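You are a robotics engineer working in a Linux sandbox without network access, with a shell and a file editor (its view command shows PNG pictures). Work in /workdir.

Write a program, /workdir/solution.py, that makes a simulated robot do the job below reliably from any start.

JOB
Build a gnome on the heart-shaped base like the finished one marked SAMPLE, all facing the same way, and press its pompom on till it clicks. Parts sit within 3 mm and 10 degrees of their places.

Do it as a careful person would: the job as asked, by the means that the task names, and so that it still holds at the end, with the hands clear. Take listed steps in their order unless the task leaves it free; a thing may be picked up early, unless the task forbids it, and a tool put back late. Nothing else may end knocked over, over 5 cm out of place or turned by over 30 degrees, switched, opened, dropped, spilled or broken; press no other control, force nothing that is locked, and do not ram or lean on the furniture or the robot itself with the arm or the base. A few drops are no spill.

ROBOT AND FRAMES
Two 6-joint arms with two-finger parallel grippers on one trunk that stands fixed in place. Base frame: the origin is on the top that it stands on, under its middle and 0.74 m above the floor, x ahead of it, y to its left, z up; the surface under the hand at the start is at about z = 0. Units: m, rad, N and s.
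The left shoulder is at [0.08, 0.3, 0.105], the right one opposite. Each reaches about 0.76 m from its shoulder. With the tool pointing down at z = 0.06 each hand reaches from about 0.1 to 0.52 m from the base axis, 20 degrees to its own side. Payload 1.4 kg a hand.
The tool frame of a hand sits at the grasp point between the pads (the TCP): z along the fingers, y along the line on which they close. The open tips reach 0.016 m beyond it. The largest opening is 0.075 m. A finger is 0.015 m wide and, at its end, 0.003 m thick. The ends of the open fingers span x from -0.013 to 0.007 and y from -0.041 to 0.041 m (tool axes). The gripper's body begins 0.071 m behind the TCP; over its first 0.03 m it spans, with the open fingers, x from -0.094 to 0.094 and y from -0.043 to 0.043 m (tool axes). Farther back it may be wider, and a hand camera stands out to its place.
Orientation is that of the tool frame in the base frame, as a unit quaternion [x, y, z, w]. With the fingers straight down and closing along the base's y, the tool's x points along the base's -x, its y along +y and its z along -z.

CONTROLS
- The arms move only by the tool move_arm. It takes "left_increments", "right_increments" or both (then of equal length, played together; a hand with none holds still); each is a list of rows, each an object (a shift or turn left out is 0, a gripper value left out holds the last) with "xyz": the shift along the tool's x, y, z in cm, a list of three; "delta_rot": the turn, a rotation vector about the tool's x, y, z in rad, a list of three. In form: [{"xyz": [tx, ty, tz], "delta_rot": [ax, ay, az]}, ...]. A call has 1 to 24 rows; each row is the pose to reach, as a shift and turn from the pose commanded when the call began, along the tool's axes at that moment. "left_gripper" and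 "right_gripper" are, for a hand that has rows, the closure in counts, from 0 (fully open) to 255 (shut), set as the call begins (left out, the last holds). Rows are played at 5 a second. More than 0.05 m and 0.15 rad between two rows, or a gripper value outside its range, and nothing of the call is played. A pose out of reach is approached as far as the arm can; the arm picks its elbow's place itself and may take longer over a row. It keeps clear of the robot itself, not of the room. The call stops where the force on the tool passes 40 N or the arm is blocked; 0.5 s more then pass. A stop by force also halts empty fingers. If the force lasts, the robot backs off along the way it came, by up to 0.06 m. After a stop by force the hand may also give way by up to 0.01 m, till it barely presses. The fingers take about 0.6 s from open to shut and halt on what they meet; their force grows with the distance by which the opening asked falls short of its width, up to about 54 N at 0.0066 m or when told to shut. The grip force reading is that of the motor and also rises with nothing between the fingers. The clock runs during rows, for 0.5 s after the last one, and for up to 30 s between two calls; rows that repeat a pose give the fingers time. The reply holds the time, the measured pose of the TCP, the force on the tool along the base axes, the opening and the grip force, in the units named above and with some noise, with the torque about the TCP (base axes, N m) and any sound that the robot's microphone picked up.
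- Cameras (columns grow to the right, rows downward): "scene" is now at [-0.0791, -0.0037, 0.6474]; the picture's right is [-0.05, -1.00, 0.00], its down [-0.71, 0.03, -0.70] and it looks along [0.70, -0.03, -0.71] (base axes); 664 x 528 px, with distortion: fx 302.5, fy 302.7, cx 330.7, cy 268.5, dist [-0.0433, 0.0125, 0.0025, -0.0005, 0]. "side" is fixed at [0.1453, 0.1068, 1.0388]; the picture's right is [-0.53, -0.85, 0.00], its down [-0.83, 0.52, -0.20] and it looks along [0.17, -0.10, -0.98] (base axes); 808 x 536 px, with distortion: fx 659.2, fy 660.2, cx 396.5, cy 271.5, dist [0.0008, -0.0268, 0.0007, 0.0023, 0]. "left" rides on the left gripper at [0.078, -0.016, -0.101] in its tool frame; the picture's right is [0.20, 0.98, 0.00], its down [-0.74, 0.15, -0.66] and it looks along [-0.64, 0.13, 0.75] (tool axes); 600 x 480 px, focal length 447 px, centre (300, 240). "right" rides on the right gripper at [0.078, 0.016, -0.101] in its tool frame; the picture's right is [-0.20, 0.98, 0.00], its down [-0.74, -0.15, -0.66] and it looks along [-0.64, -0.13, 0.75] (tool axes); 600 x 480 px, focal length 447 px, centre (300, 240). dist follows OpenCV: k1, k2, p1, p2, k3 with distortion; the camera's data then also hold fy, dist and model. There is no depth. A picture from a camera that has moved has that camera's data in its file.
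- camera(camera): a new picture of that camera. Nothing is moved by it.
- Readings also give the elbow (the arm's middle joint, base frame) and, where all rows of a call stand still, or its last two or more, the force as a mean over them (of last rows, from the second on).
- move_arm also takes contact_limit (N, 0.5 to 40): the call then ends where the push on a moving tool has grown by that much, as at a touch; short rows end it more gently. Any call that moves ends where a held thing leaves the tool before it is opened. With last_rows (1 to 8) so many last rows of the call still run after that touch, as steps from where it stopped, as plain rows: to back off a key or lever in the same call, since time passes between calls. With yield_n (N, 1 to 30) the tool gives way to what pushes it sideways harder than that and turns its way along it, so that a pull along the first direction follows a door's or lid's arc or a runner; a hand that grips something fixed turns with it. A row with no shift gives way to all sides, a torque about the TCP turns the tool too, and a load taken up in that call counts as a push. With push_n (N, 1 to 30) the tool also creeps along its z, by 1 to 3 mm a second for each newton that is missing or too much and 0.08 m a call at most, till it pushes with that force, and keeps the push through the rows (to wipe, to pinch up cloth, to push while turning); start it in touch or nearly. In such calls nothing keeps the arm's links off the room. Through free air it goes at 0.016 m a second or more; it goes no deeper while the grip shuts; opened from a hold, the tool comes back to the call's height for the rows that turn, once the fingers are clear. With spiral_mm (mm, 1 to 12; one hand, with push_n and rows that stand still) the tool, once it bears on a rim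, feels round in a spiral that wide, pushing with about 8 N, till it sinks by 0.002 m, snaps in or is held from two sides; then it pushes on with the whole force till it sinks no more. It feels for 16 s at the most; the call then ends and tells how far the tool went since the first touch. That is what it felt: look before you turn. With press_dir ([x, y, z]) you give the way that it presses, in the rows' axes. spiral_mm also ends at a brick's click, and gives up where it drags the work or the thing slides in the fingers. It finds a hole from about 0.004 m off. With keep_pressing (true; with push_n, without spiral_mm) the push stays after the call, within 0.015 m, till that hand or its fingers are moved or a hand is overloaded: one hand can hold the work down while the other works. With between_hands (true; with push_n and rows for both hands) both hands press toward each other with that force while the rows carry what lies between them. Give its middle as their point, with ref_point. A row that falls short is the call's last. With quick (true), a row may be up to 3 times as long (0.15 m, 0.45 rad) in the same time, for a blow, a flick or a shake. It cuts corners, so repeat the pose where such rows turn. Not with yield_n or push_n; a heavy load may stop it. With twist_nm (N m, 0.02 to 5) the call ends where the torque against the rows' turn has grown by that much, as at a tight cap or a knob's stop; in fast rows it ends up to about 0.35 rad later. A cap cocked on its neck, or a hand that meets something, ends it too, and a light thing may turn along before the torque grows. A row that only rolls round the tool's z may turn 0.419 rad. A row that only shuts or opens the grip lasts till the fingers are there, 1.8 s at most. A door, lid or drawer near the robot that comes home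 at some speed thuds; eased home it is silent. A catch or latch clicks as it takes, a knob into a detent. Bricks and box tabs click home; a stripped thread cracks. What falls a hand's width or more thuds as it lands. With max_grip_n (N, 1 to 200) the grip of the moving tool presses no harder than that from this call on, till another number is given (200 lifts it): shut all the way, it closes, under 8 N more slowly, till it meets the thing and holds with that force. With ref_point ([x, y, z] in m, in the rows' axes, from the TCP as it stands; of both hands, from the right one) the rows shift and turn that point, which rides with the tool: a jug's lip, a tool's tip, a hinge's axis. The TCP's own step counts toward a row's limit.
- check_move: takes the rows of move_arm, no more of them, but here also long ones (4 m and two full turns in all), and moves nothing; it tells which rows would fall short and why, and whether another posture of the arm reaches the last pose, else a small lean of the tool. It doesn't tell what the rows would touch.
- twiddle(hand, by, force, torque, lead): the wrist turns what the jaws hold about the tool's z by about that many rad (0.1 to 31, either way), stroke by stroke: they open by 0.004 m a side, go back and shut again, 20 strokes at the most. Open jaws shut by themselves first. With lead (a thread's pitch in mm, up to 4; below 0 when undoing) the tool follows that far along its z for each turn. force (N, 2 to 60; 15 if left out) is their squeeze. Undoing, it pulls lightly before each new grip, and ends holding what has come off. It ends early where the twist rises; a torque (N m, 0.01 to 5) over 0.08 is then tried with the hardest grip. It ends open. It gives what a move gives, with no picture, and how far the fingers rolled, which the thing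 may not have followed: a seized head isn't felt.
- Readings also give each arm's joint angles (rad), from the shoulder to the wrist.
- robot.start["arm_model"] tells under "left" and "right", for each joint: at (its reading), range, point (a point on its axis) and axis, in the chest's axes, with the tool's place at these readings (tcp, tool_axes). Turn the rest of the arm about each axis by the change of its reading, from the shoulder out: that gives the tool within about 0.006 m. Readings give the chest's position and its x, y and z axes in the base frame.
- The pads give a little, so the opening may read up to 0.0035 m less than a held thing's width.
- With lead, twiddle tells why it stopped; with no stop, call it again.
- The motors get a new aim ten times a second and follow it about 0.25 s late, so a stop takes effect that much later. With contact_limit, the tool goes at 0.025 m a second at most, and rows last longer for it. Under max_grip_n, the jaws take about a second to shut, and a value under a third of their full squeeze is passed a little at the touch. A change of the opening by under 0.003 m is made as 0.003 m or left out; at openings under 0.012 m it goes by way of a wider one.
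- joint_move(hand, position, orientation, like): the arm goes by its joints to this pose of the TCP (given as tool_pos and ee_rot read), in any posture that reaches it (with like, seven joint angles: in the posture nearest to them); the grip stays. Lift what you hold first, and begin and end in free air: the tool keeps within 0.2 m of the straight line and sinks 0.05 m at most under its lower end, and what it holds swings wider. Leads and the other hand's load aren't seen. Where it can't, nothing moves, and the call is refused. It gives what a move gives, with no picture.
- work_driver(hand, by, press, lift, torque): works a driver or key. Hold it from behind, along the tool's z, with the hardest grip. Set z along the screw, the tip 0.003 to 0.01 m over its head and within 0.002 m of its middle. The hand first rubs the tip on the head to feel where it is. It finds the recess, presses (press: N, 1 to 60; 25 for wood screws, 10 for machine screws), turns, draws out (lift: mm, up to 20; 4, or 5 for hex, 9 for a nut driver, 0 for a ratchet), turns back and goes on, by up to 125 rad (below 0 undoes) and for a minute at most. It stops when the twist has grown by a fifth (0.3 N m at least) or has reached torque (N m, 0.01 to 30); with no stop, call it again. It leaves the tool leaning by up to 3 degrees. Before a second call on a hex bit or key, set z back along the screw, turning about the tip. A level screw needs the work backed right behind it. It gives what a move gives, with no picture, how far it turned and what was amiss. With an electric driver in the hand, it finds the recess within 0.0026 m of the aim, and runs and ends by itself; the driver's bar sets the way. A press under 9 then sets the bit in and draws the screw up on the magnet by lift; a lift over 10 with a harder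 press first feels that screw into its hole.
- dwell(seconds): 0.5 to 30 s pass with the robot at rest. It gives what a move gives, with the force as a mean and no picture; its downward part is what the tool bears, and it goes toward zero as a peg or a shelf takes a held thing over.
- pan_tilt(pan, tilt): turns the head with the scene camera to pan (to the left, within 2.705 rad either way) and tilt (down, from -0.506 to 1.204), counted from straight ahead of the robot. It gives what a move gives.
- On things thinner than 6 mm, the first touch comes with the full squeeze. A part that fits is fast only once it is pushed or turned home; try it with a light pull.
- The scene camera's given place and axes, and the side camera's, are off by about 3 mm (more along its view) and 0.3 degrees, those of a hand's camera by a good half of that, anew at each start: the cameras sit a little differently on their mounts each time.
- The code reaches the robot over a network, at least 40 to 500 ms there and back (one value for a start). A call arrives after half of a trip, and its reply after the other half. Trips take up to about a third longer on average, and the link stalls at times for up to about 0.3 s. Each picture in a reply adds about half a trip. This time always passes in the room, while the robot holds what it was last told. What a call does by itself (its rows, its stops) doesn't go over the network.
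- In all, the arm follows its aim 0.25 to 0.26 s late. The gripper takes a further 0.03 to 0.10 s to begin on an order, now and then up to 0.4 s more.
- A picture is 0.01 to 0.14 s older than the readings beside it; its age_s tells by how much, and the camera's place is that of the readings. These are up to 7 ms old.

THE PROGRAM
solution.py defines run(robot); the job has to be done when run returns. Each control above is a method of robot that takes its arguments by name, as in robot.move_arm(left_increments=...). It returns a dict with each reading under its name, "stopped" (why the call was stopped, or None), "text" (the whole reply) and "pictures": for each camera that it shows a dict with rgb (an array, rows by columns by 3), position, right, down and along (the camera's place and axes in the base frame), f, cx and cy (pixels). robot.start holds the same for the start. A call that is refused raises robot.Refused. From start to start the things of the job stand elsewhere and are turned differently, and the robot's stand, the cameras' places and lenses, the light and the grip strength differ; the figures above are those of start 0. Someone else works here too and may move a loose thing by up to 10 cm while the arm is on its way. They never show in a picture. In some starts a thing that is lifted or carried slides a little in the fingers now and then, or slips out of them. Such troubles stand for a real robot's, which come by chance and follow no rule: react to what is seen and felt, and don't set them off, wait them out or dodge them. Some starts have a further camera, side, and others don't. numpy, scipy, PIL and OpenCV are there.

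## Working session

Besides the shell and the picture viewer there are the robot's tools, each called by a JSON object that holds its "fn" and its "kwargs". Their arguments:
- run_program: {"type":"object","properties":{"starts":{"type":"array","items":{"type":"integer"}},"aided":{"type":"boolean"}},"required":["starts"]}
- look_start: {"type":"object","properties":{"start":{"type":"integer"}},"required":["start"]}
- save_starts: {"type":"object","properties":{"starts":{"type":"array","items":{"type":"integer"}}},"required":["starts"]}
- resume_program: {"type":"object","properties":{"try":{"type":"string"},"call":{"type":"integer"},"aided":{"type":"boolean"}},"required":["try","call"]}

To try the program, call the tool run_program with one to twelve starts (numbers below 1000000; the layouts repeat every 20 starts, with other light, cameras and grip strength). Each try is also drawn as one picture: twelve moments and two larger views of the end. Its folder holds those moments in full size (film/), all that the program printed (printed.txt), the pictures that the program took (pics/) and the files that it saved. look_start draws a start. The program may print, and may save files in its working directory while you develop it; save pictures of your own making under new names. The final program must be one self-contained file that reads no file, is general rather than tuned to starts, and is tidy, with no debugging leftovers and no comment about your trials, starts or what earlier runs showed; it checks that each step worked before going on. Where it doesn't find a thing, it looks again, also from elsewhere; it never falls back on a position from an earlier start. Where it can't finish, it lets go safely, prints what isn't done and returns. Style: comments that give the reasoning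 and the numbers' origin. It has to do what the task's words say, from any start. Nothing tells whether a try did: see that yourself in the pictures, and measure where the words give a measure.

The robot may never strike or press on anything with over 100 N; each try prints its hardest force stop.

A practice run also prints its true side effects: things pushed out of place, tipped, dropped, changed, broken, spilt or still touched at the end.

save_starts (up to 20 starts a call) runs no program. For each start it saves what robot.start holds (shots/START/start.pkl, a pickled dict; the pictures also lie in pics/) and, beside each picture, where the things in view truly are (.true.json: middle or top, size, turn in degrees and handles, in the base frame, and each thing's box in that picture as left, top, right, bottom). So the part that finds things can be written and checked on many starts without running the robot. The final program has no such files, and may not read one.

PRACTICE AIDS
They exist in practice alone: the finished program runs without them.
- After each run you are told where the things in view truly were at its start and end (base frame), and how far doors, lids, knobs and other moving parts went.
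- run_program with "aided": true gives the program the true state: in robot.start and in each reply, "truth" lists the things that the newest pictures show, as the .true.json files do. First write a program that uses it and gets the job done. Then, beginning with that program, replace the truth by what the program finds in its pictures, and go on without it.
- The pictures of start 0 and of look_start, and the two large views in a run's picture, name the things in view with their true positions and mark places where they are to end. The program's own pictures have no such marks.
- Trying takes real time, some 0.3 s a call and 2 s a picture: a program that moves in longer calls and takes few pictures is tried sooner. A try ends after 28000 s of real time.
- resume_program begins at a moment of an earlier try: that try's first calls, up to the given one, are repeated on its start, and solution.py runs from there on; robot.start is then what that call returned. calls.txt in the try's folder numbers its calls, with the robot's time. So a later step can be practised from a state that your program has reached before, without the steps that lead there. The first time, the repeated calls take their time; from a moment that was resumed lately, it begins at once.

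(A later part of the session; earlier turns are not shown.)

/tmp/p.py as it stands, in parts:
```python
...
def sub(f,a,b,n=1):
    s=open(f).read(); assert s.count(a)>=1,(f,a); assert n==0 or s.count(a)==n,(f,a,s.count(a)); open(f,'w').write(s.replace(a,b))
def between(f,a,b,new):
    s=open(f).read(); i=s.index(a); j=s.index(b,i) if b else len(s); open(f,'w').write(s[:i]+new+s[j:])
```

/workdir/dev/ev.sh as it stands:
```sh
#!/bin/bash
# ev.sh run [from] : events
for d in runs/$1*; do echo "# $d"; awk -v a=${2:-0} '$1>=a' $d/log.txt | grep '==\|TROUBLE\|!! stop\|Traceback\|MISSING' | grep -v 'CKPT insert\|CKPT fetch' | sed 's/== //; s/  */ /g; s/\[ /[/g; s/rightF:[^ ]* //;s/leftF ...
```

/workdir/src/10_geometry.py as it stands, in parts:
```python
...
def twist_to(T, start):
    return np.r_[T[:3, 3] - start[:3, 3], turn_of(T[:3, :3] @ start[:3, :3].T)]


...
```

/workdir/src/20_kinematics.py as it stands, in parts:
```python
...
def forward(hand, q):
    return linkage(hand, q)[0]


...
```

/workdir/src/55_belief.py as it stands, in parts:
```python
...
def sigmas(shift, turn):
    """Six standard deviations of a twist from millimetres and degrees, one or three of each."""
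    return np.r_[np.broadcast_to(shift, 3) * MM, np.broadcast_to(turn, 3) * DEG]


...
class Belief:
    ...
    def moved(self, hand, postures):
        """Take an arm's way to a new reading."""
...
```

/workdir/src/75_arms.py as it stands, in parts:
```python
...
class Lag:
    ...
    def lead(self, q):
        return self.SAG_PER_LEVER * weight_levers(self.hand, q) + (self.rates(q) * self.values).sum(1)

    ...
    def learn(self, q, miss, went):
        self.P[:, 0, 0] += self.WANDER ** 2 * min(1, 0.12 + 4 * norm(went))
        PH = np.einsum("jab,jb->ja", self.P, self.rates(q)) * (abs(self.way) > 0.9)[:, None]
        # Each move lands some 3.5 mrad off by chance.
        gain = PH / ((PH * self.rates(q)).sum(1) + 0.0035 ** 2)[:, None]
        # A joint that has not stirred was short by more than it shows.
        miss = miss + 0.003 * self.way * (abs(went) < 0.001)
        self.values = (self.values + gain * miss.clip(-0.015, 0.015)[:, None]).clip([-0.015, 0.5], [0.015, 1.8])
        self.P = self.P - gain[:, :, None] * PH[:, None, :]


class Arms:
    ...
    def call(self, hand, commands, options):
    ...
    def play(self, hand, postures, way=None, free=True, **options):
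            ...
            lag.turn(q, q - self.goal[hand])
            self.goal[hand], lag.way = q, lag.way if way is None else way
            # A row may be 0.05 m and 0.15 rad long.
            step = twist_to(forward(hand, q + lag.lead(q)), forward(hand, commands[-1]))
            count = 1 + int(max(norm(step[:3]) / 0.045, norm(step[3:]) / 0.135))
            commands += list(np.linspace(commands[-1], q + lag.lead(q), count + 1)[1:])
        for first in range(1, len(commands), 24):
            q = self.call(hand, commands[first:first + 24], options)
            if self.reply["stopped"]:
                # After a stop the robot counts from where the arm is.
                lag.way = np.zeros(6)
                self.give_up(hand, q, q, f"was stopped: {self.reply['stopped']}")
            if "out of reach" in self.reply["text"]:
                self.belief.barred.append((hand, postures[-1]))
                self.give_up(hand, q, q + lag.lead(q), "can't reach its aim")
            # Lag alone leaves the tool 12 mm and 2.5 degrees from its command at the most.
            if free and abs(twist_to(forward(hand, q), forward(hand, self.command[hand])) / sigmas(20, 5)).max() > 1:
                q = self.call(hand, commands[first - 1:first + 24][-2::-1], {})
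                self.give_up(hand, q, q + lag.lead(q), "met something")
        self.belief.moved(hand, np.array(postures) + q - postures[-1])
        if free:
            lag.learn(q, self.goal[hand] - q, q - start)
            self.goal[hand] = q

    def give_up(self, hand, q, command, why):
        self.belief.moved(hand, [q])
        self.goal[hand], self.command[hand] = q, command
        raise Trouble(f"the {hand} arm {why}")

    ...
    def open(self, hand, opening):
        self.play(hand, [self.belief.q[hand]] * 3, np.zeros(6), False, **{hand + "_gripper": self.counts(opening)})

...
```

```bash
cd /workdir && cat > /tmp/e.py <<'E'
exec(open('dev/p.py').read())
f='src/75_arms.py'
sub(f,'''.clip([-0.015, 0.5], [0.015, 1.8])''','''.clip([-0.03, 0.5], [0.03, 1.8])''')
between(f,'''            if self.reply["stopped"]:''','''        self.belief.moved(hand, np.array(postures) + q - postures[-1])''','''            if self.reply["stopped"]:
                # After a stop the robot counts from where the arm is.
                self.give_up(hand, q, q, f"was stopped: {self.reply['stopped']}")
            if "out of reach" in self.reply["text"]:
                # It then counts from the nearest pose that it could command.
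                self.belief.barred.append((hand, postures[-1]))
                self.give_up(hand, q, q + lag.lead(q), "can't reach its aim")
            if free and self.is_held_up(hand, q):
                q = self.call(hand, commands[first - 1:first + 24][-2::-1], {})
                self.give_up(hand, q, self.command[hand], "met something")
''')
sub(f,'''    def give_up(self, hand, q, command, why):
        self.belief.moved(hand, [q])
        self.goal[hand], self.command[hand] = q, command
''','''    def is_held_up(self, hand, q):
        """Whether an arm is farther from its command than a wrongly reckoned lag would leave it."""
        meant = self.command[hand] - self.lag[hand].lead(q)
        miss = twist_to(forward(hand, q), forward(hand, meant))
        return abs(q - meant).max() > 0.06 and abs(miss / sigmas(15, 4)).max() > 1

    def give_up(self, hand, q, command, why):
        self.belief.moved(hand, [q])
        self.goal[hand], self.command[hand] = q, command
        self.lag[hand].way = np.zeros(6)
        self.lag[hand].P[:, 0, 0] += 0.005 ** 2
''')
E
python3 /tmp/e.py; sed -n '/def play/,/def eased/p' src/75_arms.py; cat dev/p.py
```

```text
    def play(self, hand, postures, way=None, free=True, **options):
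        """Go through postures and come to rest. What a `free` tool then misses by is due to the lag.

        `way` says which way each joint is to push; at 0 its friction holds it.
        """
        lag, start, commands = self.lag[hand], self.belief.q[hand], [self.command[hand]]
        for q in [*postures, postures[-1]]:
            lag.turn(q, q - self.goal[hand])
            self.goal[hand], lag.way = q, lag.way if way is None else way
            # A row may be 0.05 m and 0.15 rad long.
            step = twist_to(forward(hand, q + lag.lead(q)), forward(hand, commands[-1]))
            count = 1 + int(max(norm(step[:3]) / 0.045, norm(step[3:]) / 0.135))
            commands += list(np.linspace(commands[-1], q + lag.lead(q), count + 1)[1:])
        for first in range(1, len(commands), 24):
            q = self.call(hand, commands[first:first + 24], options)
            if self.reply["stopped"]:
                # After a stop the robot counts from where the arm is.
                self.give_up(hand, q, q, f"was stopped: {self.reply['stopped']}")
            if "out of reach" in self.reply["text"]:
                # It then counts from the nearest pose that it could command.
                self.belief.barred.append((hand, postures[-1]))
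                self.give_up(hand, q, q + lag.lead(q), "can't reach its aim")
            if free and self.is_held_up(hand, q):
                q = self.call(hand, commands[first - 1:first + 24][-2::-1], {})
                self.give_up(hand, q, self.command[hand], "met something")
        self.belief.moved(hand, np.array(postures) + q - postures[-1])
        if free:
            lag.learn(q, self.goal[hand] - q, q - start)
            self.goal[hand] = q

    def is_held_up(self, hand, q):
        """Whether an arm is farther from its command than a wrongly reckoned lag would leave it."""
        meant = self.command[hand] - self.lag[hand].lead(q)
        miss = twist_to(forward(hand, q), forward(hand, meant))
        return abs(q - meant).max() > 0.06 and abs(miss / sigmas(15, 4)).max() > 1

    def give_up(self, hand, q, command, why):
        self.belief.moved(hand, [q])
        self.goal[hand], self.command[hand] = q, command
        self.lag[hand].way = np.zeros(6)
        self.lag[hand].P[:, 0, 0] += 0.005 ** 2
        raise Trouble(f"the {hand} arm {why}")

    def eased(self, hand, start, end, pace=0.04):
import re
def sub(f,a,b,n=1):
    s=open(f).read(); assert s.count(a)>=1,(f,a); assert n==0 or s.count(a)==n,(f,a,s.count(a)); open(f,'w').write(s.replace(a,b))
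def between(f,a,b,new):
    s=open(f).read(); i=s.index(a); j=s.index(b,i) if b else len(s); open(f,'w').write(s[:i]+new+s[j:])
```

```bash
cd /workdir && W=170 bash dev/ev.sh 045_start43 | tail -42;  W=170 bash dev/ev.sh 045_start46
```

```text
359 589 CKPT find hat
362 597 identify hat [208 -500 12] [0.178, -0.496, 0.014]
366 608 lies q 0.65 11s
366 608 spin margin 63.7 best 86.2 turn 39
366 608 identified True at [180 -498 14] tilt 103 yaw -51 true [178 -496 14] tilt 103
366 608 take hat right cost 0.6 w 44 az -60 pitch 126 (world pitch 24) turn None
375 641 !! stop ["right hand out of reach, approached as far as the arm can: row 1 (row 1: the arm would meet the robot's body; short by 0.009 m and 0.017 rad)"]
375 641 TROUBLE the right arm can't reach its aim
381 656 take hat right cost 0.8 w 44 az -60 pitch 144 (world pitch 42) turn None
392 672 !! stopped in row 6 (right hand): the held thing left the tool; the commanded pose is now the measured one 
392 672 TROUBLE the right arm was stopped: stopped in row 6 (right hand): the held thing left the tool; the commanded pose is now the measured one
401 692 CKPT find hat
404 700 identify hat [220 -524 12] [0.187, -0.517, 0.014]
408 712 lies q 0.32 11s
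411 732 lies q 0.30 12s
411 732 identified False true [187 -517 14] tilt 103
411 732 identify hat [343 -335 56] [0.187, -0.517, 0.014]
417 762 lies q 0.37 9s
420 781 lies q 0.27 12s
420 781 identified False true [187 -517 14] tilt 103
420 781 identify hat [329 13 131] [0.187, -0.517, 0.014]
425 806 lies q 0.45 7s
427 816 lies q 0.58 8s
427 816 spin margin 0.0 best 3.0 turn 42
427 816 identified True at [355 6 61] tilt 40 yaw 132 SPIN? true [187 -517 14] tilt 103
427 816 TROUBLE no grip reaches the hat and its place
432 838 CKPT find hat
433 838 identify hat [220 -524 12] [0.187, -0.517, 0.014]
437 849 lies q 0.64 10s
437 849 spin margin 65.7 best 81.3 turn 21
437 849 identified True at [189 -518 14] tilt 102 yaw -41 true [187 -517 14] tilt 103
437 849 take hat right cost 0.8 w 44 az -60 pitch 144 (world pitch 42) turn None
449 874 CKPT handover hat
449 874 hand over hat left cost 0.0 w 44 az -150 pitch 46 (world pitch 92) turn 90
467 912 handed at [229 85 195] tilt 66 yaw 59 true [231 85 195] tilt 66
467 912 CKPT examine hat
472 924 spin margin 25.4 best 40.1 turn 3
475 933 examined at [303 131 186] tilt 58 yaw 82 true [304 130 184] tilt 59
499 965 set hat
499 965 take pompom left cost 0.5 w 25 az -90 pitch 42 (world pitch 42) turn 300
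547 1030 set pompom
552 1046 END None
# runs/045_start46
 12 40 take shoes left cost 0.9 w 42 az 0 pitch 50 (world pitch 50) turn 0.0
 25 71 !! stopped in row 5 (left hand): the held thing left the tool; the commanded pose is now the measured one 
 25 71 TROUBLE the left arm was stopped: stopped in row 5 (left hand): the held thing left the tool; the commanded pose is now the measured one
 38 102 CKPT find shoes
 41 110 identify shoes [328 -580 12] [0.301, 0.403, 0.023]
 45 123 lies q 0.29 53s
 48 153 lies q 0.22 53s
 48 153 identified False true [301 403 23] tilt 0
 48 153 identify shoes [304 401 23] [0.301, 0.403, 0.023]
 53 195 lies q 0.80 27s
 53 195 identified True at [306 399 23] tilt 0 yaw -89 true [301 403 23] tilt 0
 53 195 take shoes left cost 0.8 w 42 az 0 pitch 50 (world pitch 50) turn 0.0
 90 286 set shoes
 90 286 take body left cost 0.1 w 55 az 0 pitch 42 (world pitch 42) turn 0.0
126 341 set body
126 341 take beard left cost 0.2 w 45 az 0 pitch 36 (world pitch 36) turn 0.0
160 393 set beard
160 393 take nose left cost 1.1 w 19 az 0 pitch 30 (world pitch 30) turn 345
192 450 set nose
192 450 take base left cost 0.6 w 9 az 0 pitch 36 (world pitch 36) turn 25
210 491 take stake right cost 0.1 w 54 az 0 pitch 12 (world pitch 12) turn 0.0
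248 555 set stake
248 555 take hat right cost 1.0 w 44 az 15 pitch 46 (world pitch 46) turn 0.0
261 584 !! stopped in row 5 (right hand): the held thing left the tool; the commanded pose is now the measured one 
261 584 TROUBLE the right arm was stopped: stopped in row 5 (right hand): the held thing left the tool; the commanded pose is now the measured one
263 589 !! stopped in row 5 (right hand): the held thing left the tool; the commanded pose is now the measured one 
263 589 TROUBLE the right arm was stopped: stopped in row 5 (right hand): the held thing left the tool; the commanded pose is now the measured one
272 611 CKPT find hat
275 621 identify hat [352 -300 40] [0.353, -0.286, 0.075]
280 636 lies q 0.68 9s
280 636 spin margin 0.0 best 3.0 turn 42
280 636 identified True at [345 -293 75] tilt 1 yaw -0 SPIN? true [353 -286 75] tilt 0
280 636 take hat right cost 0.9 w 44 az -120 pitch 46 (world pitch 46) turn 180
292 666 CKPT examine hat
298 683 spin margin 23.2 best 38.0 turn 3
301 694 examined at [288 -48 151] tilt 73 yaw 18 true [293 -42 150] tilt 75
325 731 set hat
325 731 take pompom left cost 0.5 w 25 az -60 pitch 42 (world pitch 42) turn 195
369 806 set pompom
374 824 END None
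```

```bash
cd /workdir && cat src/65_fallen.py src/60_search.py
```

```text
# ---------------------------------------------------------------- fallen parts

View = namedtuple("View", "picture eye screens")
# By so much a spin must lead. A hole or peg that shows gives 10 or more, the shading of a ball up to 2.5.
SURE = 6


def ways_to_lie(name):
    """Turns of a part to try: on each of its hull's larger faces, and leaning any way."""
    if name in ROUND:
        return [pointing(z) for z in ([UP] if name in BALL_HEIGHT else [UP, -UP, *directions(400)])]
    hull = ConvexHull(surface(name)[:, :3])
    ups = -hull.equations[:, :3]
    a, b, c = hull.points[hull.simplices].transpose(1, 0, 2)
    areas, faces = (ups @ ups.T > np.cos(4 * DEG)) @ norm(np.cross(b - a, c - a), 1), []
    for up in ups[np.argsort(-areas)]:
        if len(faces) < 10 and all(up @ other < np.cos(12 * DEG) for other in faces):
            faces.append(up)
    return [rot_z(yaw * DEG) @ pointing(up).T
            for ups, step in ((faces, 8), (directions(100), 18)) for up in ups for yaw in range(0, 360, step)]


def rough_fit(model, T, views):
    """The best score of a model's outline in all views at once, within 25 mm on the level, and the pose for it."""
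    shifts = level(np.mgrid[-25:26, -25:26].reshape(2, -1).T * MM, 0)
    total, count = np.zeros(len(shifts)), 10
    for picture, eye, screens in views:
        points, pixels, normals, _ = outline(picture.halved, eye, model, T)
        if len(points):
            moved = picture.halved.project(eye, points.mean(0) + shifts)
            u, v = np.round(moved - moved[len(shifts) // 2]).astype(int).clip(-38, 38).T + 38
            total, count = total + picture.halved.slide(pixels, normals, 38)[v, u] * len(points), count + len(points)
    return total.max() / count, shifted(T, shifts[total.argmax()])


def fine_fit(model, T, views):
    """Fit a model to one view after another, twice over. Gives the quality and the pose as each view has it."""
    for sigma in (sigmas(2.5, 7), sigmas(1.2, 3)):
        doubt, fits = np.diag(sigma ** 2), []
        for picture, eye, screens in views:
            # Each view is placed only as well as its arm is known.
            doubt = doubt + np.diag(sigmas(0.8, 0.3) ** 2)
            match = Match(picture, eye, model, T, doubt, screens)
            if match.count >= 12:
                T, doubt = nudged(T, match.twist), doubt @ np.linalg.inv(np.eye(6) + 0.1 * match.information @ doubt)
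            fits.append((match.quality - 0.003 * match.surprise, match.count, T))
    return sum(quality * count for quality, count, _ in fits) / (10 + sum(fit[1] for fit in fits)), [T for *_, T in fits]


def how_it_lies(belief, name, origin, spot, views, poses):
    """The best fine fit of a part whose core is on the line of sight from `origin` through `spot`.

    It may be in one of the given poses, or lie any way with its lowest point on something flat.
    """
    model, points, ray = PLAIN.get(name, MODELS[name]), surface(name)[:, :3], (spot - origin) / (spot - origin)[2]
    # The model's origin goes to its core, so that a turn in the fits doesn't shift it.
    core = pose(p=CORES[name][0])
    model, points = [piece.moved(inv(core)) for piece in model], points - core[:3, 3]
    if name in BALL_HEIGHT:
        points = model[0].points
    rough = []
    for height in np.unique(ground(belief, spot[:2] + np.vstack([circle(r, corners=12) for r in (0.015, 0.04)]))):
        for R in ways_to_lie(name):
            rough.append(rough_fit(model, pose(R, spot + ray * (height - (points @ R[2]).min() - spot[2])), views))
    starts = []
    for _, T in sorted(rough, key=lambda fit: -fit[0]):
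        axes = [2] if name in ROUND else [0, 2]
        if len(starts) < 14 and all(abs(T - U)[:3, axes].max() > 0.25 or norm((T - U)[:3, 3]) > 0.012 for U in starts):
            starts.append(T)
    starts += [T @ core for T in poses if norm((T @ core)[:2, 3] - spot[:2]) < 0.1]
    quality, fits = max((fine_fit(model, T, views) for T in starts), key=lambda fit: fit[0])
    return quality, [T @ inv(core) for T in fits]


def tell_points(name, T, view):
    """Pixels and normals of what a view would show of a part's hole, peg or lettering."""
    screens = [*view.screens, (PLAIN[name], T, -0.3 * MM)]
    return outline(view.picture, view.eye, TELLS[name], T, screens, 1.5)[1:3]


def spin_evidence(name, T, view):
    """For each spin of a part, the edges found where they should then be, less those missed."""
    evidence = []
    for spin in SPINS[name]:
        pixels, normals = tell_points(name, T @ spin, view)
        evidence.append((view.picture.probe(pixels, normals, 1.2)[1] - 0.3).sum() if len(pixels) else 0)
    return np.array(evidence)


def likeliest_spin(name, evidence):
    """The best spin, and by how much it beats all that are unlike it."""
    spins = np.array(SPINS[name])
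    best = spins[evidence.argmax()]
    if name in BALL_HEIGHT:
        unlike = spins[:, :3, 2] @ best[:3, 2] < np.cos(25 * DEG)
    else:
        period = 2 * np.pi if name == "stake" else np.pi / 2
        unlike = np.array([abs(wrap(yaw_of(spin) - yaw_of(best), period)) > 14 * DEG for spin in spins])
    return best, evidence.max() - evidence[unlike].max()


# ---------------------------------------------------------------- search
# Colours are log(red / green), log(green / blue) and log brightness, each less that of the
# grey table, which takes out the light and the camera's cast. Given are mean and deviation.

COLOURS = {"base": ((0.1, 0.225, 0.2), (0.05, 0.06, 0.28)), "board": ((0.20, 0.335, -0.1), (0.05, 0.06, 0.25)),
           "shoes": ((0.03, 0, -1.1), (0.12, 0.12, 0.35)), "body": ((0.05, -0.08, 0), (0.06, 0.04, 0.25)),
           "beard": ((0, 0, 0.33), (0.06, 0.06, 0.18)), "nose": ((0.17, 0.16, 0.19), (0.06, 0.06, 0.25)),
           "stake": ((0.54, -0.17, -0.07), (0.15, 0.08, 0.3)), "hat": ((0.75, -0.05, -0.44), (0.25, 0.12, 0.35)),
           "pompom": ((0.24, -0.12, 0.25), (0.1, 0.06, 0.3)), "plinth": ((-0.045, -0.085, -0.23), (0.04, 0.04, 0.25))}


def heart_paint(height):
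    edge = mirrored(HEART)[::2] - [0, 10]
    return [("base", 1, level(np.vstack([0.85 * edge, 0.4 * edge]) + [0, 10], height)),
            ("base", -1, level(1.2 * edge + [0, 10], height))]


def board_paint(height):
    edge = np.vstack([rectangle(190, 200), rectangle(190, 70), rectangle(70, 200)])
    return [("board", 1, level(0.87 * edge, height)), ("board", -1, level(1.2 * edge, height))]


# Points of each thing that have its colour (weight 1), and points round it that do not (-1).
PAINT = {
    "base": heart_paint(20),
    "sample": heart_paint(50) + [("hat", 1, np.array([(*POST, z) for z in (150, 165, 180, 195)])),
                                 ("plinth", 1, level(mirrored([[40, -75], [80, -75], [80, -45]]), 30))],
    "beard board": board_paint(15),
    "hat board": board_paint(28),
}
# The middle of what has a part's colour, and a radius in millimetres that has it from any side.
CORES = {name: (np.array(core) * MM, radius) for name, core, radius in (
    ("shoes", (0, -12, 8), 15), ("body", (0, 0, 26), 18), ("beard", (0, -14, 0), 14), ("nose", (0, 0, 16), 5),
    ("stake", (0, 0, 85), 13), ("hat", (0, 0, 28), 15), ("pompom", (0, 0, 11.5), 7))}
ROUND = ("body", "nose", "hat", "pompom")
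NEAREST_WALL = 0.46
TABLE_TOP = np.mgrid[0:0.68:0.004, -0.58:0.58:0.004]


def ground(belief, spots):
    """Height of what a part would lie on at each spot: the table, or the flat top of a board, plate or plinth."""
    height = np.zeros(len(spots))
    for name in set(FIXTURES) & set(belief.local):
        local = put(inv(belief.pose(name)), level(spots, 0))[:, :2]
        for piece in MODELS[name]:
            top = piece.points[:, 2].max()
            if not piece.drawn and top < 0.06:
                height = np.maximum(height, top * (piece.distance(level(local, top - MM)) < 0))
    return height


def find_wall(belief, picture):
    """The y of the wall on the left, less 5 mm. It meets the table in an edge along x, beyond the board."""
    corners = put(belief.pose("beard board"), MODELS["beard board"][0].points)
    nearest = max(NEAREST_WALL, corners[:, 1].max() + 0.04)
    x, y = np.mgrid[0.2:0.67:0.005, nearest - 0.01:0.72:0.002]
    pixels = picture.project(belief.pose("scene camera"), np.dstack([x, y, 0 * x]))
    colours = cv2.remap(np.log(np.float32(picture.rgb) + 4), np.float32(pixels), None, cv2.INTER_LINEAR)
    steps = (colours[:, 3:] - colours[:, :-3]) * picture.inside(pixels[:, 3:], 12)[..., None]
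    # Shadows are soft, so only a step that its neighbours lack counts. An arm's outline crosses just here and there.
    sharp = steps[:, 6:-6] - (steps[:, 12:] + steps[:, :-12]) / 2
    strength = norm(sharp.clip(-0.06, 0.06).mean(0), 1)
    return y[0, strength.argmax()] + 0.005 if strength.max() > 0.015 else nearest


class Search:
    """Looks for one thing by its colours, in those parts of a picture that no other thing explains."""

    def __init__(self, belief, picture, camera, name, tolerance=1.0, before=None):
        """`before` are the colours of an earlier picture from the same place: what is unchanged counts less."""
        self.belief, self.picture, self.camera, self.name = belief, picture, camera, name
        self.eye = belief.pose(camera)
        # A board is nearly square: the parts on it tell its front.
        self.paint = PAINT.get(name, []) + [
            (part, 0.3, CORES[part][0] / MM + level(circle(0.7 * CORES[part][1], corners=6), 0) + spot)
            for part, (board, spot) in STOCK.items() if board == name and belief.parent.get(part, name) == name]
        rgb = cv2.GaussianBlur(picture.rgb.astype(np.float32), (0, 0), 1)
        logs = np.log(rgb + 4)
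        colours = np.dstack([logs[..., 0] - logs[..., 1], logs[..., 1] - logs[..., 2], logs.mean(2)])
        # Most of the table is bare, so the median is its own colour.
        spots, free = TABLE_TOP[:, 25::5, 30:-30:5].reshape(2, -1).T, self.unexplained()
        pixels = picture.project(self.eye, level(spots[ground(belief, spots) == 0], 0))
        u, v = pixels[picture.inside(pixels)].astype(int).T
        self.colours = colours = colours - np.median(colours[v, u] if len(u) else colours[0], 0)
        if before is not None:
            free *= (norm((colours - before) / (0.06, 0.06, 0.2), 2) ** 2).clip(0.3, 1)
        # In bright light red and then green run into their limit of 255. A ratio that is too low then tells nothing.
        floor = np.where((rgb > 247) & (rgb[..., 2:] <= 247), 0, -np.inf)
        self.likeness = {key: free * np.exp(-0.5 * norm((colours - mean).clip(floor) / deviation / tolerance, 2) ** 2)
                         for key, (mean, deviation) in COLOURS.items()}

    def unexplained(self):
        belief, (free, trust) = self.belief, np.ones((2, *self.picture.rgb.shape[:2]), np.float32)
        for other in set(belief.things() + ["left fingers", "right fingers"]) - set(belief.family(self.name)):
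            for piece in belief.model(other):
                points = put(belief.pose(other), piece.points)
                if ((points - self.eye[:3, 3]) @ self.eye[:3, 2]).min() > 0.01:
                    hull = cv2.convexHull(np.int32(self.picture.project(self.eye, points)))
                    # A part may lie on a board, plate or plinth; but their blurred edges can also pass for one.
                    if self.name in SEAT and other in FIXTURES and piece.points[:, 2].max() < 0.06:
                        cv2.polylines(trust, [hull], True, 0.6, 5)
                        cv2.fillConvexPoly(trust, hull, 0.6)
                    else:
                        cv2.fillConvexPoly(free, hull, 0)
        for x, y, z, radius in np.vstack([link_spheres(hand, belief.q[hand]) for hand in SIDE]):
            depth = ([x, y, z] - self.eye[:3, 3]) @ self.eye[:3, 2]
            if depth > 0.1:
                u, v = self.picture.project(self.eye, np.array([x, y, z]))
                cv2.circle(free, (int(u), int(v)), int(radius * self.picture.f / depth), 0, -1)
        return free * trust

    def share(self, paint, spots, R):
        """How much of the paint is seen if the thing stands at each of the spots, turned by R."""
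        total = 0
        for colour, weight, points in paint:
            pixels = self.picture.project(self.eye, spots[:, None] + points @ R.T * MM)
            u, v = np.round(pixels).astype(int).clip(0, self.picture.size - 1).T
            total = total + weight * (self.likeness[colour][v, u].T * self.picture.inside(pixels, 0)).mean(1)
        return total / sum(weight for _, weight, _ in paint if weight > 0)

    def blobs(self, poses):
        """The few likeliest places of a part's core, however it lies: anywhere low, or as in one of the poses."""
        core, radius = CORES[self.name]
        spots = TABLE_TOP.reshape(2, -1).T
        spots = np.vstack([level(spots, 0) + np.outer(ground(self.belief, spots) + 0.012, UP),
                           *(put(T, [core]) for T in poses)])
        disc = level(circle(radius, corners=8), 0)
        paint = [(self.name, 1, np.vstack([disc, 0.4 * disc])), (self.name, -0.7, 3.5 * disc)]
        scores = self.share(paint, spots, self.eye[:3, :3])
        pixels, found = self.picture.project(self.eye, spots), []
        while len(found) < 3 and scores.max() > 0.06:
            found.append(spots[scores.argmax()])
            scores[norm(pixels - pixels[scores.argmax()], 1) < (0.03 + 4 * radius * MM) * self.picture.f] = 0
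        return found

    def places(self):
        """The few poses on the table in which a board, the base or the sample has its colours best."""
        spots, yaws = level(TABLE_TOP[:, ::2, ::2].reshape(2, -1).T, 0), np.arange(36) * 10 * DEG
        rough = np.max([self.share(self.paint, spots, rot_z(yaw)) for yaw in yaws[::6]], 0)
        spots = spots[np.argsort(-rough)[:800]]
        scores = np.array([self.share(self.paint, spots, rot_z(yaw)) for yaw in yaws])
        found = []
        while len(found) < 5 and scores.max() > 0.2:
            k, i = np.unravel_index(scores.argmax(), scores.shape)
            found.append((scores[k, i], standing(*spots[i], yaws[k])))
            scores[np.ix_(abs(wrap(yaws - yaws[k])) < 25 * DEG, norm(spots - spots[i], 1) < 0.02)] = 0
        return found

    def best(self):
        """The likeliest of those poses, as the edges decide, or None."""
        doubt, screens, rated = np.diag(sigmas((5, 5, 0.5), (0.2, 0.2, 7)) ** 2), self.belief.screens(self.name), []
        for share, T in self.places():
            match = Match(self.picture, self.eye, MODELS[self.name], T, doubt, screens)
            if match.quality > 0.45:
                rated.append((share + match.quality, nudged(T, match.twist)))
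        return max(rated, key=lambda entry: entry[0])[1] if rated else None
```

```bash
cd /workdir && python3 dev/ov.py 045_start43 3 0.7 403 406 408 411 423 425 427 435 437 2>&1 | tail -3; sed -n '/^ *401 .*CKPT find/,/^ *437 /p' runs/045_start43/log.txt | grep -v move | cut -c1-160 | head -50
```

```text
    raw=a.endswith('r'); a=a.rstrip('r').split(':'); e=L[int(a[0])]; v=pic(e); z=2 if len(a)==1 else 4
                                                       ~^^^^^^^^^^^
KeyError: 403
401  692 == CKPT find hat
404  700 == identify hat [ 220 -524   12] [0.187, -0.517, 0.014]
406  707 look r  rightF:0.95/89/0 hatB:0.88/51/1 
408  712 look r  rightF:0.97/89/0 hatB:0.90/21/0 
408  712 == lies q 0.32 11s
411  732 look r  rightF:0.85/89/0 hatB:0.90/25/1 
411  732 == lies q 0.30 12s
411  732 == identified False  true [ 187 -517   14] tilt 103
411  732 == identify hat [ 343 -335   56] [0.187, -0.517, 0.014]
415  758 look r  rightF:0.97/89/0 hatB:0.94/131/1 sample:0.81/58/1 
417  762 look r  rightF:0.97/89/0 hatB:0.90/66/0 sample:0.81/26/0 
417  762 == lies q 0.37 9s
420  781 look r  rightF:0.96/89/0 hatB:0.91/91/3 sample:0.73/59/4 
420  781 == lies q 0.27 12s
420  781 == identified False  true [ 187 -517   14] tilt 103
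420  781 == identify hat [329  13 131] [0.187, -0.517, 0.014]
423  801 look l  leftF:0.88/83/0 beard:0.72/62/2 
425  806 look l  leftF:0.93/83/0 beard:0.65/70/2 
425  806 == lies q 0.45 7s
427  816 look l  leftF:0.96/83/0 stake:0.79/112/4 beard:0.82/47/0 
427  816 == lies q 0.58 8s
427  816 == spin margin 0.0 best 3.0 turn 42
427  816 == identified True at [355   6  61] tilt 40 yaw 132 SPIN? true [ 187 -517   14] tilt 103
427  816 == CKPT fetch hat
427  816 TROUBLE no grip reaches the hat and its place
432  838 survey wall 0.589 beardB:0.81/149/0 hatB:0.89/118/0 base:0.88/94/0 sample:0.72/128/0 base:313,-6,0/-75 sample:525,-264,0/-74 beardB:292,267,0/-92 hatB:
432  838 == CKPT find hat
433  838 == identify hat [ 220 -524   12] [0.187, -0.517, 0.014]
435  845 look r  rightF:0.97/89/0 hatB:0.86/52/1 
437  849 look r  rightF:0.97/89/0 hatB:0.91/21/0 
```

```bash
cd /workdir && python3 dev/ov.py 045_start43 3 0.7 404 406 408 411 423 425 427 435 437 2>&1 | tail -3
```

```text
(no output)
```

View /workdir/v/a.png

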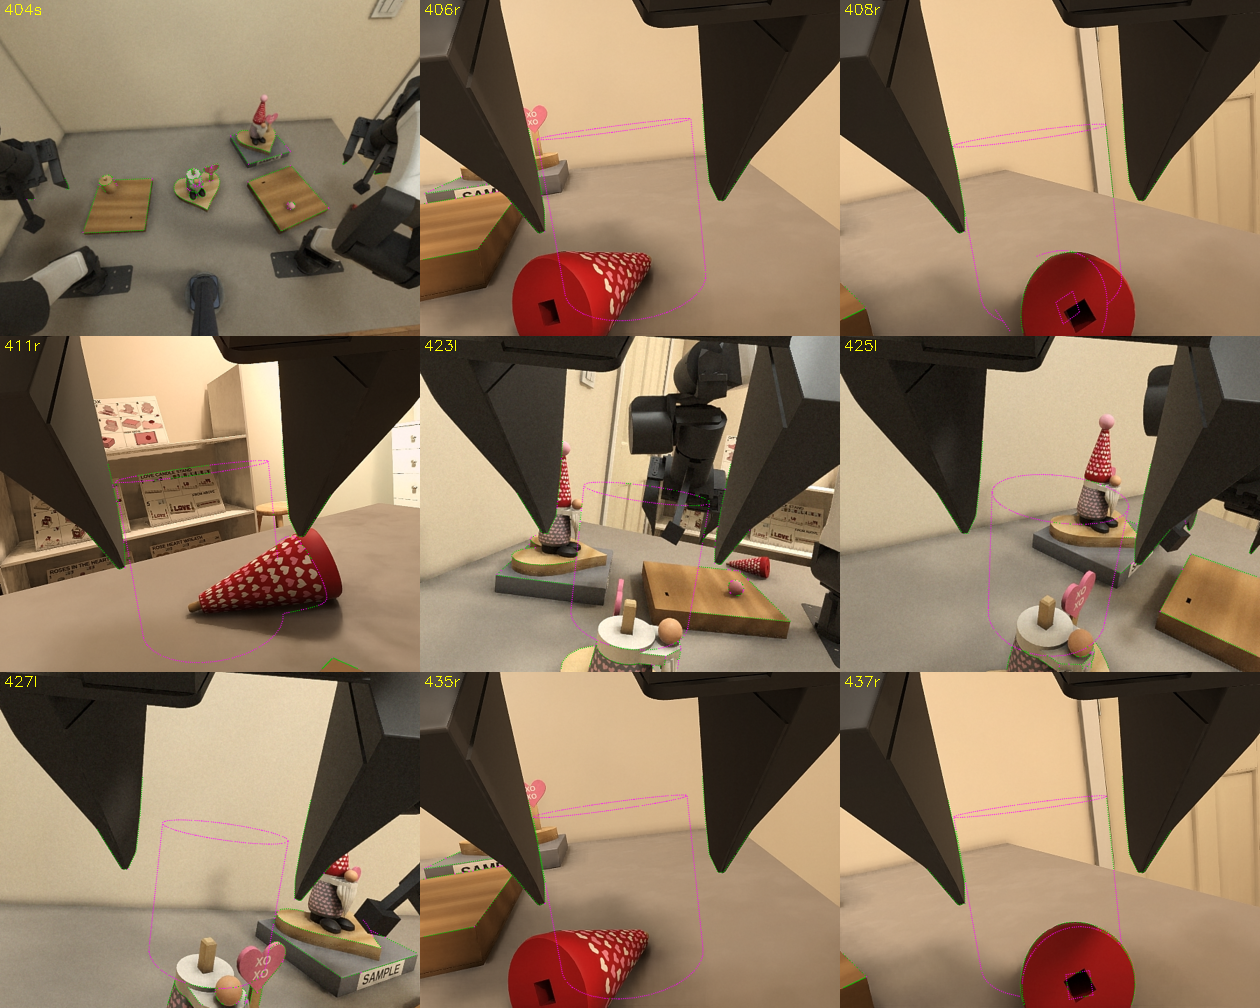

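```bash
cd /workdir && cat dev/t36.py; cat dev/shape2.py | head -40; sed -n '/def slide/,/^$/p' src/50_edges.py; cat src/55_belief.py
```

```text
exec(open('dev/dr.py').read())
import sys
def views_of(k):
    V=[]
    for e in k['es'][1:]:
        B=bel(e).belief; V.append(View(pic(e),e['eye'],B.screens(k['name'])))
    return V
if 'NOM' not in globals():
  ims=[]
  for k in cases(sys.argv[1:]):
    e=k['es'][0]; B=bel(e).belief; n=k['name']; first=next(iter(looks(k['run']).values()))
    ref=Search(B,pic(first),'scene camera',n).colours; v=pic(e); eye=B.pose('scene camera')
    stock=[B.pose(STOCK[n][0])@offset(STOCK[n][1])]
    F=Search(B,pic(e),'scene camera',n,ref).blobs(stock)
    F=[p for p in F if norm(v.project(eye,p)-v.project(eye,k['c']))<25]
    if not F or len(k['es'])<3: print(k['run'],n,'no blob/views'); continue
    t=time.time(); V=views_of(k); q,Ts=how_it_lies(B,n,eye[:3,3],F[0],V,stock)
    P=put(Ts[-1],surface(n)[:,:3]); P0=surface(n)[:,:3]; c=put(Ts[-1],(P0.min(0)+P0.max(0))/2)
    print(k['run'][9:],n,'q %.2f'%q,'tilt %.0f (%s)'%(tilt_of(Ts[-1])/DEG,k['tilt']),'dc',(c-k['c'])*1000,'low %.1f'%(P[:,2].min()*1000),'%.0fs'%(time.time()-t),flush=True)
    for e,T in zip(k['es'][1:],Ts): ims.append(cut(e,k['c'],{'nose':.025,'pompom':.03}.get(n,.065),250,[(MODELS[n],T)]))
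  tile(ims,6)
import glob,pickle,json,time,re
for f in sorted(glob.glob('src/[1-8]*.py')): exec(open(f).read())
np.set_printoptions(precision=3,suppress=True,linewidth=170)
A=np.array
def load(run): return pickle.load(open(glob.glob(f'runs/{run}*/log.pkl')[0],'rb'))
def truth(r):
    t=r['truth']; t=t['things'] if isinstance(t,dict) else t
    return {o['name']:o for o in t}
def true_pose(o): return standing(o['centre'][0],o['centre'][1],o['foot_top_z'][0],o['yaw']*DEG)
def tooltf(read,h): return pose(Rotation.from_quat(read[h+'_ee_rot']).as_matrix(),read[h+'_tool_pos'])
def tile(ims,cols,out='a',sc=1):
    ims=list(ims)
    while len(ims)%cols: ims.append(ims[0]*0)
    im=np.vstack([np.hstack(ims[i:i+cols]) for i in range(0,len(ims),cols)])
    cv2.imwrite(f'v/{out}.png',cv2.resize(im,None,fx=sc,fy=sc,interpolation=cv2.INTER_AREA))
def draw(v,C,items,others=(),z=2,flip=True):
    im=cv2.resize(v.rgb[...,::-1],None,fx=z,fy=z,interpolation=cv2.INTER_CUBIC)
    for i,(m,T) in enumerate(items):
        W,uv,n,I=outline(v,C,m,T,list(others)+[(a,b,1e-4) for j,(a,b) in enumerate(items) if j!=i])
        if not len(W): continue
        d,w=v.probe(uv,n,1.2)
        for p,ww in zip((uv+.5)*z-.5,w): cv2.circle(im,tuple(np.round(p*8).astype(int)),8,(0,200,0) if ww>.3 else (255,0,255),-1,cv2.LINE_AA,3)
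    return im[::-1,::-1].copy() if flip else im
def snap_cam(D,its,reach):
    v,C=D['v'],D['C']; o=[outline(v,C,m,T,D.get('occ',lambda C:[])(C)) for m,T in its]; uv=np.vstack([a[1] for a in o]); n=np.vstack([a[2] for a in o])
    S=v.slide(uv,n,reach); y,x=np.unravel_index(S.argmax(),S.shape); v._nearness=None
    a,b=[C[:3,:3]@unit(np.r_[(uv.mean(0)+s-v.centre)/v.f,1]) for s in (0,A([x,y])-reach)]
    D['C']=nudged(C,np.r_[0,0,0,np.cross(b,a)]); return A([x,y])-reach,S.max()
def fit_shape(build,par,free,data,sigs=(3,2,1.5,1,1,1),pw=.3):
    p0=dict(par)
    for sg in sigs:
        n=len(free); H=np.eye(n)*pw; g=pw*A([p0[k]-par[k] for k in free],float); back=[]; tot=[]
        I0=build(par); Ip=[build({**par,k:par[k]+.02}) for k in free]
        for D in data:
            v,C=D['v'],D['C']; Js=[];ds=[];ws=[]
            its=D['pick'](I0); itp=[D['pick'](P) for P in Ip]
            for i,(m,T) in enumerate(its):
                ot=D.get('occ',lambda C:[])(C)+[(a,b,1e-4) for j,(a,b) in enumerate(its) if j!=i]
                W,uv,nn,I=outline(v,C,m,T,ot)
                if not len(W): continue
    def slide(self, pixels, normals, reach):
        """Mean nearness of an outline to edges, for every shift up to `reach` pixels."""
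        facing = np.round(np.arctan2(normals[:, 1], normals[:, 0]) * 12 / np.pi).astype(int) % 12
        # Beyond the border the outline gets what it would get by chance.
        padded = {k: np.pad(self.nearness[k], reach, constant_values=0.2) for k in set(facing)}
        width = 2 * reach + 1
        total = np.zeros((width, width), np.float32)
        for (u, v), k in zip(np.round(pixels).astype(int), facing):
            total += padded[k][v:v + width, u:u + width]
        return total / len(pixels)

# ---------------------------------------------------------------- belief

def sigmas(shift, turn):
    """Six standard deviations of a twist from millimetres and degrees, one or three of each."""
    return np.r_[np.broadcast_to(shift, 3) * MM, np.broadcast_to(turn, 3) * DEG]


def read_joints(reply, hand):
    """The joints read in steps of 1.5 mrad. The tool's pose, told to 0.1 mm and 2 mrad, refines them."""
    q = np.delete(reply[hand + "_joint angles"], 2)
    told = pose(Rotation.from_quat(reply[hand + "_ee_rot"]).as_matrix(), reply[hand + "_tool_pos"])
    scale = 0.0005 / sigmas(0.07, 0.035)
    J = scale[:, None] * jacobian(hand, q)
    return q + np.linalg.solve(J.T @ J + np.eye(6), J.T @ (scale * twist_to(told, forward(hand, q))))


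class Belief:
    """One Kalman filter over the errors of both arms, the cameras' mounts and the poses of all things.

    The readings are millimetres and degrees off, while the fits have play of under a millimetre.
    Every picture ties its camera to what it shows, so that the filter learns the arms as they work.
    Cameras and things are frames that hang on a parent: the room (None), a hand or another thing.
    """

    # What the model of an arm leaves unexplained; it changes gradually with the posture.
    WOBBLE = sigmas((0.35, 0.35, 0.5), 0.09)
    JOLT = sigmas(2, 0.5)

    def __init__(self, start):
        self.P, self.slot, self.terms, self.parent, self.local = np.zeros((0, 0)), {}, {}, {}, {}
        self.q, self.opening, self.slack, self.views = {}, {}, {}, {}
        # The left wall, and postures that an arm has failed to reach.
        self.wall, self.barred = NEAREST_WALL, []
        # Parts that have been out of their upright stand, and the evidence on each spin of those in doubt.
        self.fallen, self.spins = set(), {}
        for hand in SIDE:
            # Six offsets of the joints, the sag of the four loaded ones, and the backlash of the first.
            self.add_terms(hand, np.r_[np.array([1.5, 1.5, 1.5, 2, 2, 4]) * DEG, [0.07] * 4, 0.07 * DEG])
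            self.terms[hand][10] = 0.14 * DEG
            self.add_terms(hand + " foot", sigmas((4, 4, 1.5), (0.6, 0.7, 0.01)))
            self.add_terms(hand + " wobble", self.WOBBLE)
            self.q[hand], self.slack[hand] = read_joints(start, hand), 0.0
            self.opening[hand] = start[hand + "_gripper_width"]
            mount = inv(forward(hand, self.q[hand])) @ Picture(start["pictures"][hand]).told
            self.place(hand + " camera", hand, mount, sigmas(2, 0.2))
            self.place(hand + " fingers", hand, pose(), sigmas(0.05, 0.02))

    def reserve(self, name, sigma):
        if name not in self.slot:
            self.slot[name] = slice(len(self.P), len(self.P) + len(sigma))
            self.P = np.pad(self.P, (0, len(sigma)))
        own = self.slot[name]
        self.P[own, :] = self.P[:, own] = 0
        self.P[own, own] = np.diag(sigma ** 2)

    def add_terms(self, name, sigma):
        self.reserve(name, sigma)
        self.terms[name] = np.zeros(len(sigma))

    def place(self, name, parent, local, sigma):
        self.reserve(name, sigma)
        self.parent[name], self.local[name] = parent, local

    def remove(self, name):
        self.local.pop(name, None)
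        self.spins.pop(name, None)
        self.parent[name] = None

    def suspect(self, name):
        """Doubt a part's spin. To begin with, those that leave it as upright as it now seems are a little likelier."""
        self.spins[name] = np.array([3 * spin[2, 2] for spin in SPINS[name]])

    def respin(self, name, spin):
        del self.spins[name]
        self.local[name] = self.local[name] @ spin
        self.loosen(name, sigmas(1, 4))

    def loosen(self, name, sigma):
        """Allow that a frame has moved by this much, along its parent's axes."""
        self.P[self.slot[name], self.slot[name]] += np.diag(sigma ** 2)

    def fade(self, name, kept, sigma):
        """Keep a share of what is known about errors that change by chance."""
        self.P[self.slot[name], :] *= kept
        self.P[:, self.slot[name]] *= kept
        self.terms[name] *= kept
        self.loosen(name, sigma * np.sqrt(1 - kept ** 2))

    def family(self, name):
        """A frame and all things that hang on it."""
        return [name] + [kin for child in self.things() if self.parent[child] == name for kin in self.family(child)]

    def supposing(self, poses={}, postures={}, parent=None):
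        """A belief for planning, with things put elsewhere, in the room or in a hand, or arms in other postures."""
        other = copy(self)
        other.local, other.q = {**self.local, **poses}, {**self.q, **postures}
        other.parent = {**self.parent, **dict.fromkeys(poses, parent)}
        return other

    def things(self):
        return [name for name in MODELS if name in self.local]

    def held(self, hand):
        return next((name for name in self.things() if self.parent[name] == hand), None)

    def width(self, hand):
        """Of what a hand grips: the pads give 1.2 mm."""
        return self.opening[hand] + 0.0012

    def root(self, name):
        """The hand that carries a frame, or None."""
        return name if name is None or name in SIDE else self.root(self.parent[name])

    def moved(self, hand, postures):
        """Take an arm's way to a new reading."""
        way = np.diff(np.vstack([self.q[hand], postures]), axis=0)
        # The first link trails its motor by the gear's backlash, which some 4 mrad take up.
        for step in way[:, 0]:
            self.slack[hand] = np.clip(self.slack[hand] - step / 0.002, -1, 1)
        length = norm(way, 1).sum()
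        self.fade(hand + " wobble", np.exp(-length / 0.8) * (1 - min(0.15, length / 0.04)), self.WOBBLE)
        self.q[hand] = postures[-1]

    def joint_rates(self, hand, q):
        return np.c_[np.eye(6), np.diag(weight_levers(hand, q))[:, 1:5], self.slack[hand] * np.eye(6)[0]]

    def foot_rates(self, hand, q):
        return carry(forward(hand, q)[:3, 3] - arm_foot(hand))

    def stray(self, hand, q):
        return self.foot_rates(hand, q) @ self.terms[hand + " foot"] + self.terms[hand + " wobble"]

    def tool_at(self, hand, q):
        """Where the tool truly is when the joints read q."""
        return nudged(forward(hand, q + self.joint_rates(hand, q) @ self.terms[hand]), self.stray(hand, q))

    def joints_for(self, hand, T, margin=None):
        """What the joints read when the tool truly is at T."""
        q = inverse(hand, T)
        for _ in range(2):
            true = inverse(hand, nudged(T, -self.stray(hand, q)), margin)
            if true is None:
                return None
            q = true - self.joint_rates(hand, q) @ self.terms[hand]
        within = margin is None or (np.all(q > JOINT_MIN + margin) and np.all(q < JOINT_MAX - margin))
        return q if within else None

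    def pose(self, name):
        if name is None:
            return pose()
        if name in SIDE:
            return self.tool_at(name, self.q[name])
        return self.pose(self.parent[name]) @ self.local[name]

    def joint_effects(self, hand, name):
        """The twist of a hand, or of what it holds, for a turn of each joint."""
        true = self.q[hand] + self.joint_rates(hand, self.q[hand]) @ self.terms[hand]
        return carry(self.pose(name)[:3, 3] - self.pose(hand)[:3, 3]) @ jacobian(hand, true)

    def rates(self, name):
        """How a frame's twist in the room depends on the errors."""
        J = np.zeros((6, len(self.P)))
        if name in SIDE:
            J[:, self.slot[name]] = jacobian(name, self.q[name]) @ self.joint_rates(name, self.q[name])
            J[:, self.slot[name + " foot"]] = self.foot_rates(name, self.q[name])
            J[:, self.slot[name + " wobble"]] = np.eye(6)
        elif name is not None:
            R = self.pose(self.parent[name])[:3, :3]
            J = carry(R @ self.local[name][:3, 3]) @ self.rates(self.parent[name])
            J[:, self.slot[name]] += both(R)
        return J

    def rates_from(self, name, other):
        """The same for a frame's twist as another frame sees it, still along the room's axes."""
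        return self.rates(name) - carry(self.pose(name)[:3, 3] - self.pose(other)[:3, 3]) @ self.rates(other)

    def doubt(self, name, other):
        H = self.rates_from(name, other)
        return H @ self.P @ H.T

    def sight(self, name, camera, T, sigma):
        """Put a thing where a camera shows it: it shares that camera's errors, besides its own `sigma`."""
        self.place(name, camera, inv(self.pose(camera)) @ T, np.zeros(6))
        self.hang(name, None)
        # It stands on something level, so an error of the camera moves it along the line of sight instead.
        ray = T[:3, 3] - self.pose(camera)[:3, 3]
        change = np.eye(len(self.P))
        change[self.slot[name], self.slot[name]] = np.diag([1, 1, 1, 0, 0, 1.0])
        change[self.slot[name], self.slot[name].start + 2] -= np.r_[ray / ray[2], 0, 0, 0]
        self.P = change @ self.P @ change.T
        self.loosen(name, sigma)

    def stand(self, name, height, sigma):
        """Let a thing in the room come to stand upright on something level, give or take `sigma`."""
        T, own = self.pose(name), self.slot[name]
        self.local[name] = standing(T[0, 3], T[1, 3], height, yaw_of(T))
        known = slice(own.start + 2, own.start + 5)
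        self.P[known, :] = self.P[:, known] = 0
        self.loosen(name, sigma)

    def hang(self, name, parent):
        """Give a frame another parent without moving it."""
        change = np.eye(len(self.P))
        change[self.slot[name]] = both(self.pose(parent)[:3, :3].T) @ self.rates_from(name, parent)
        self.P = change @ self.P @ change.T
        self.parent[name], self.local[name] = parent, inv(self.pose(parent)) @ self.pose(name)

    def view_bias(self, name, camera, points, f):
        """Name and rates of the error that a thing's fit has in one view, from flaws of its model and the light.

        It stays while the view does, so that looking twice tells what has changed but makes nothing surer.
        """
        key, T, eye = f"{name} from {camera}", self.pose(name), self.pose(camera)
        middle, view = points.mean(0), put(inv(T), eye[:3, 3])
        ray = middle - eye[:3, 3]
        if key not in self.terms:
            self.add_terms(key, np.ones(6))
        self.fade(key, np.exp(-norm(view - self.views.get(key, view)) / (0.3 * norm(ray))), np.ones(6))
        self.views[key] = view
        # Edges are some 0.3 pixels off. That tells little on place and roll, more on distance and lean.
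        error = np.hypot(0.3 * norm(ray) / f, 0.08 * MM)
        angle = error / np.sqrt(points.var(0).sum())
        right = unit(np.cross(eye[:3, 1], ray))
        axes = np.c_[right, np.cross(unit(ray), right), unit(ray)]
        sizes = np.diag([error, error, 1.3 * angle * norm(ray), 2.5 * angle, 2.5 * angle, angle])
        return key, carry(T[:3, 3] - middle) @ both(axes) @ sizes

    def absorb(self, H, match, noise):
        PH = self.P @ H.T
        gain = PH @ np.linalg.inv(np.eye(6) + match.information @ (H @ PH + noise))
        step = gain @ match.evidence
        self.P -= gain @ match.information @ PH.T
        self.P = (self.P + self.P.T) / 2
        for key in self.terms:
            self.terms[key] += step[self.slot[key]]
        for key in self.local:
            self.local[key] = nudged(self.local[key], step[self.slot[key]])

    def model(self, name):
        if name in MODELS:
            return (PLAIN if name in self.spins else MODELS)[name]
        return hand_model(round(self.opening[name.split()[0]], 4))

    def screens(self, *but):
        """All that may hide something. An edge close beside a finger is left out too, lest it be mistaken."""
        return ([(self.model(name), self.pose(name), 0.2 * MM) for name in self.things() if name not in but]
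                + [(self.model(name), self.pose(name), 1.2 * MM)
                   for name in ("left fingers", "right fingers") if name not in but])

    def see(self, picture, camera, name, moved_by=None):
        """Fit a frame's model to a picture and learn from it. Gives the merit of the fit: 0 if there is none.

        If it does not fit where it should be, it may have moved by the standard deviations `moved_by`.
        """
        eye, model, screens, family = self.pose(camera), self.model(name), self.screens(name), self.family(name)
        points = outline(picture, eye, model, self.pose(name), screens)[0]
        if len(points) < 8:
            return 0
        key, bias = self.view_bias(name, camera, points, picture.f)
        H = self.rates_from(name, camera)
        H[:, self.slot[key]] = bias
        noise = 0.4 ** 2 * bias @ bias.T
        T, doubt, share = nudged(self.pose(name), bias @ self.terms[key]), H @ self.P @ H.T + noise, 0

        def guide(doubt):
            # A bare outline is easily mistaken; together with all that stands on the thing it is not.
            whole = [piece.moved(inv(self.pose(name)) @ self.pose(kin)) for kin in family for piece in MODELS[kin]]
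            return Match(picture, eye, whole, T, doubt, self.screens(*family)).twist

        def fit(doubt):
            return Match(picture, eye, model, T, doubt, screens, guide if family[1:] else None)

        match = fit(doubt)
        if match.in_view and moved_by is not None and (match.quality < 0.62 or match.surprise > 14):
            # The thing may have moved, or an arm between it and the camera, unless this picture has just placed that.
            arms = ({self.root(name)} ^ {self.root(camera)}) - picture.tied - {None}
            loose = {name: moved_by, **{hand + " wobble": self.JOLT for hand in arms}}
            extra = sum(H[:, self.slot[key]] * sigma ** 2 @ H[:, self.slot[key]].T for key, sigma in loose.items())
            wider = fit(doubt + extra)
            if wider.quality > max(0.5, match.quality + (0.1 if match.surprise < 14 else -0.02)) and wider.surprise < 20:
                # No more is given up of what is known than the picture calls for.
                share = next((s for s in (0, 0.04, 0.08, 0.16, 0.3, 0.6) if wider.solve(doubt + s ** 2 * extra)[1] < 8), 1)
                for key, sigma in loose.items():
                    self.loosen(key, share * sigma)
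                match = wider
        if match.quality < 0.45 or match.surprise > 30:
            return 0
        self.absorb(H, match, noise)
        picture.tied |= {self.root(name)} ^ {self.root(camera)}
        return (match.quality - 0.3) * (1 - 0.3 * share) / 0.5

    def see_all(self, picture, camera, leeways, wanted):
        """Learn from all things near a camera, and give those that fit.

        What is fitted first corrects the camera, and so narrows the search for the rest.
        If they then fit badly, the first may have been mistaken, and another is tried as the first.
        """
        eye, trials = self.pose(camera), []
        shown = {name: len(outline(picture, eye, self.model(name), self.pose(name), self.screens(name), 6)[0])
                 for name in leeways if norm(self.pose(name)[:3, 3] - eye[:3, 3]) < 0.45}
        weights = {name: np.sqrt(count) * (2 if name in wanted else 1)
                   for name, count in shown.items() if count > (3 if name in wanted else 15)}
        order = sorted(weights, key=lambda name: -weights[name])
        for first in order[:3]:
            trial, picture.tied = deepcopy(self), set()
            merits = {name: trial.see(picture, camera, name, leeways[name]) for name in sorted(order, key=first.__ne__)}
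            score = sum(weights[name] * merits[name] for name in order) / sum(weights.values())
            trials.append((score - 0.03 * len(trials), trial, {name for name in order if merits[name]}))
            if score > 0.75:
                break
        _, trial, seen = max(trials, key=lambda trial: trial[0], default=(0, self, set()))
        self.__dict__ = trial.__dict__
        return seen
```

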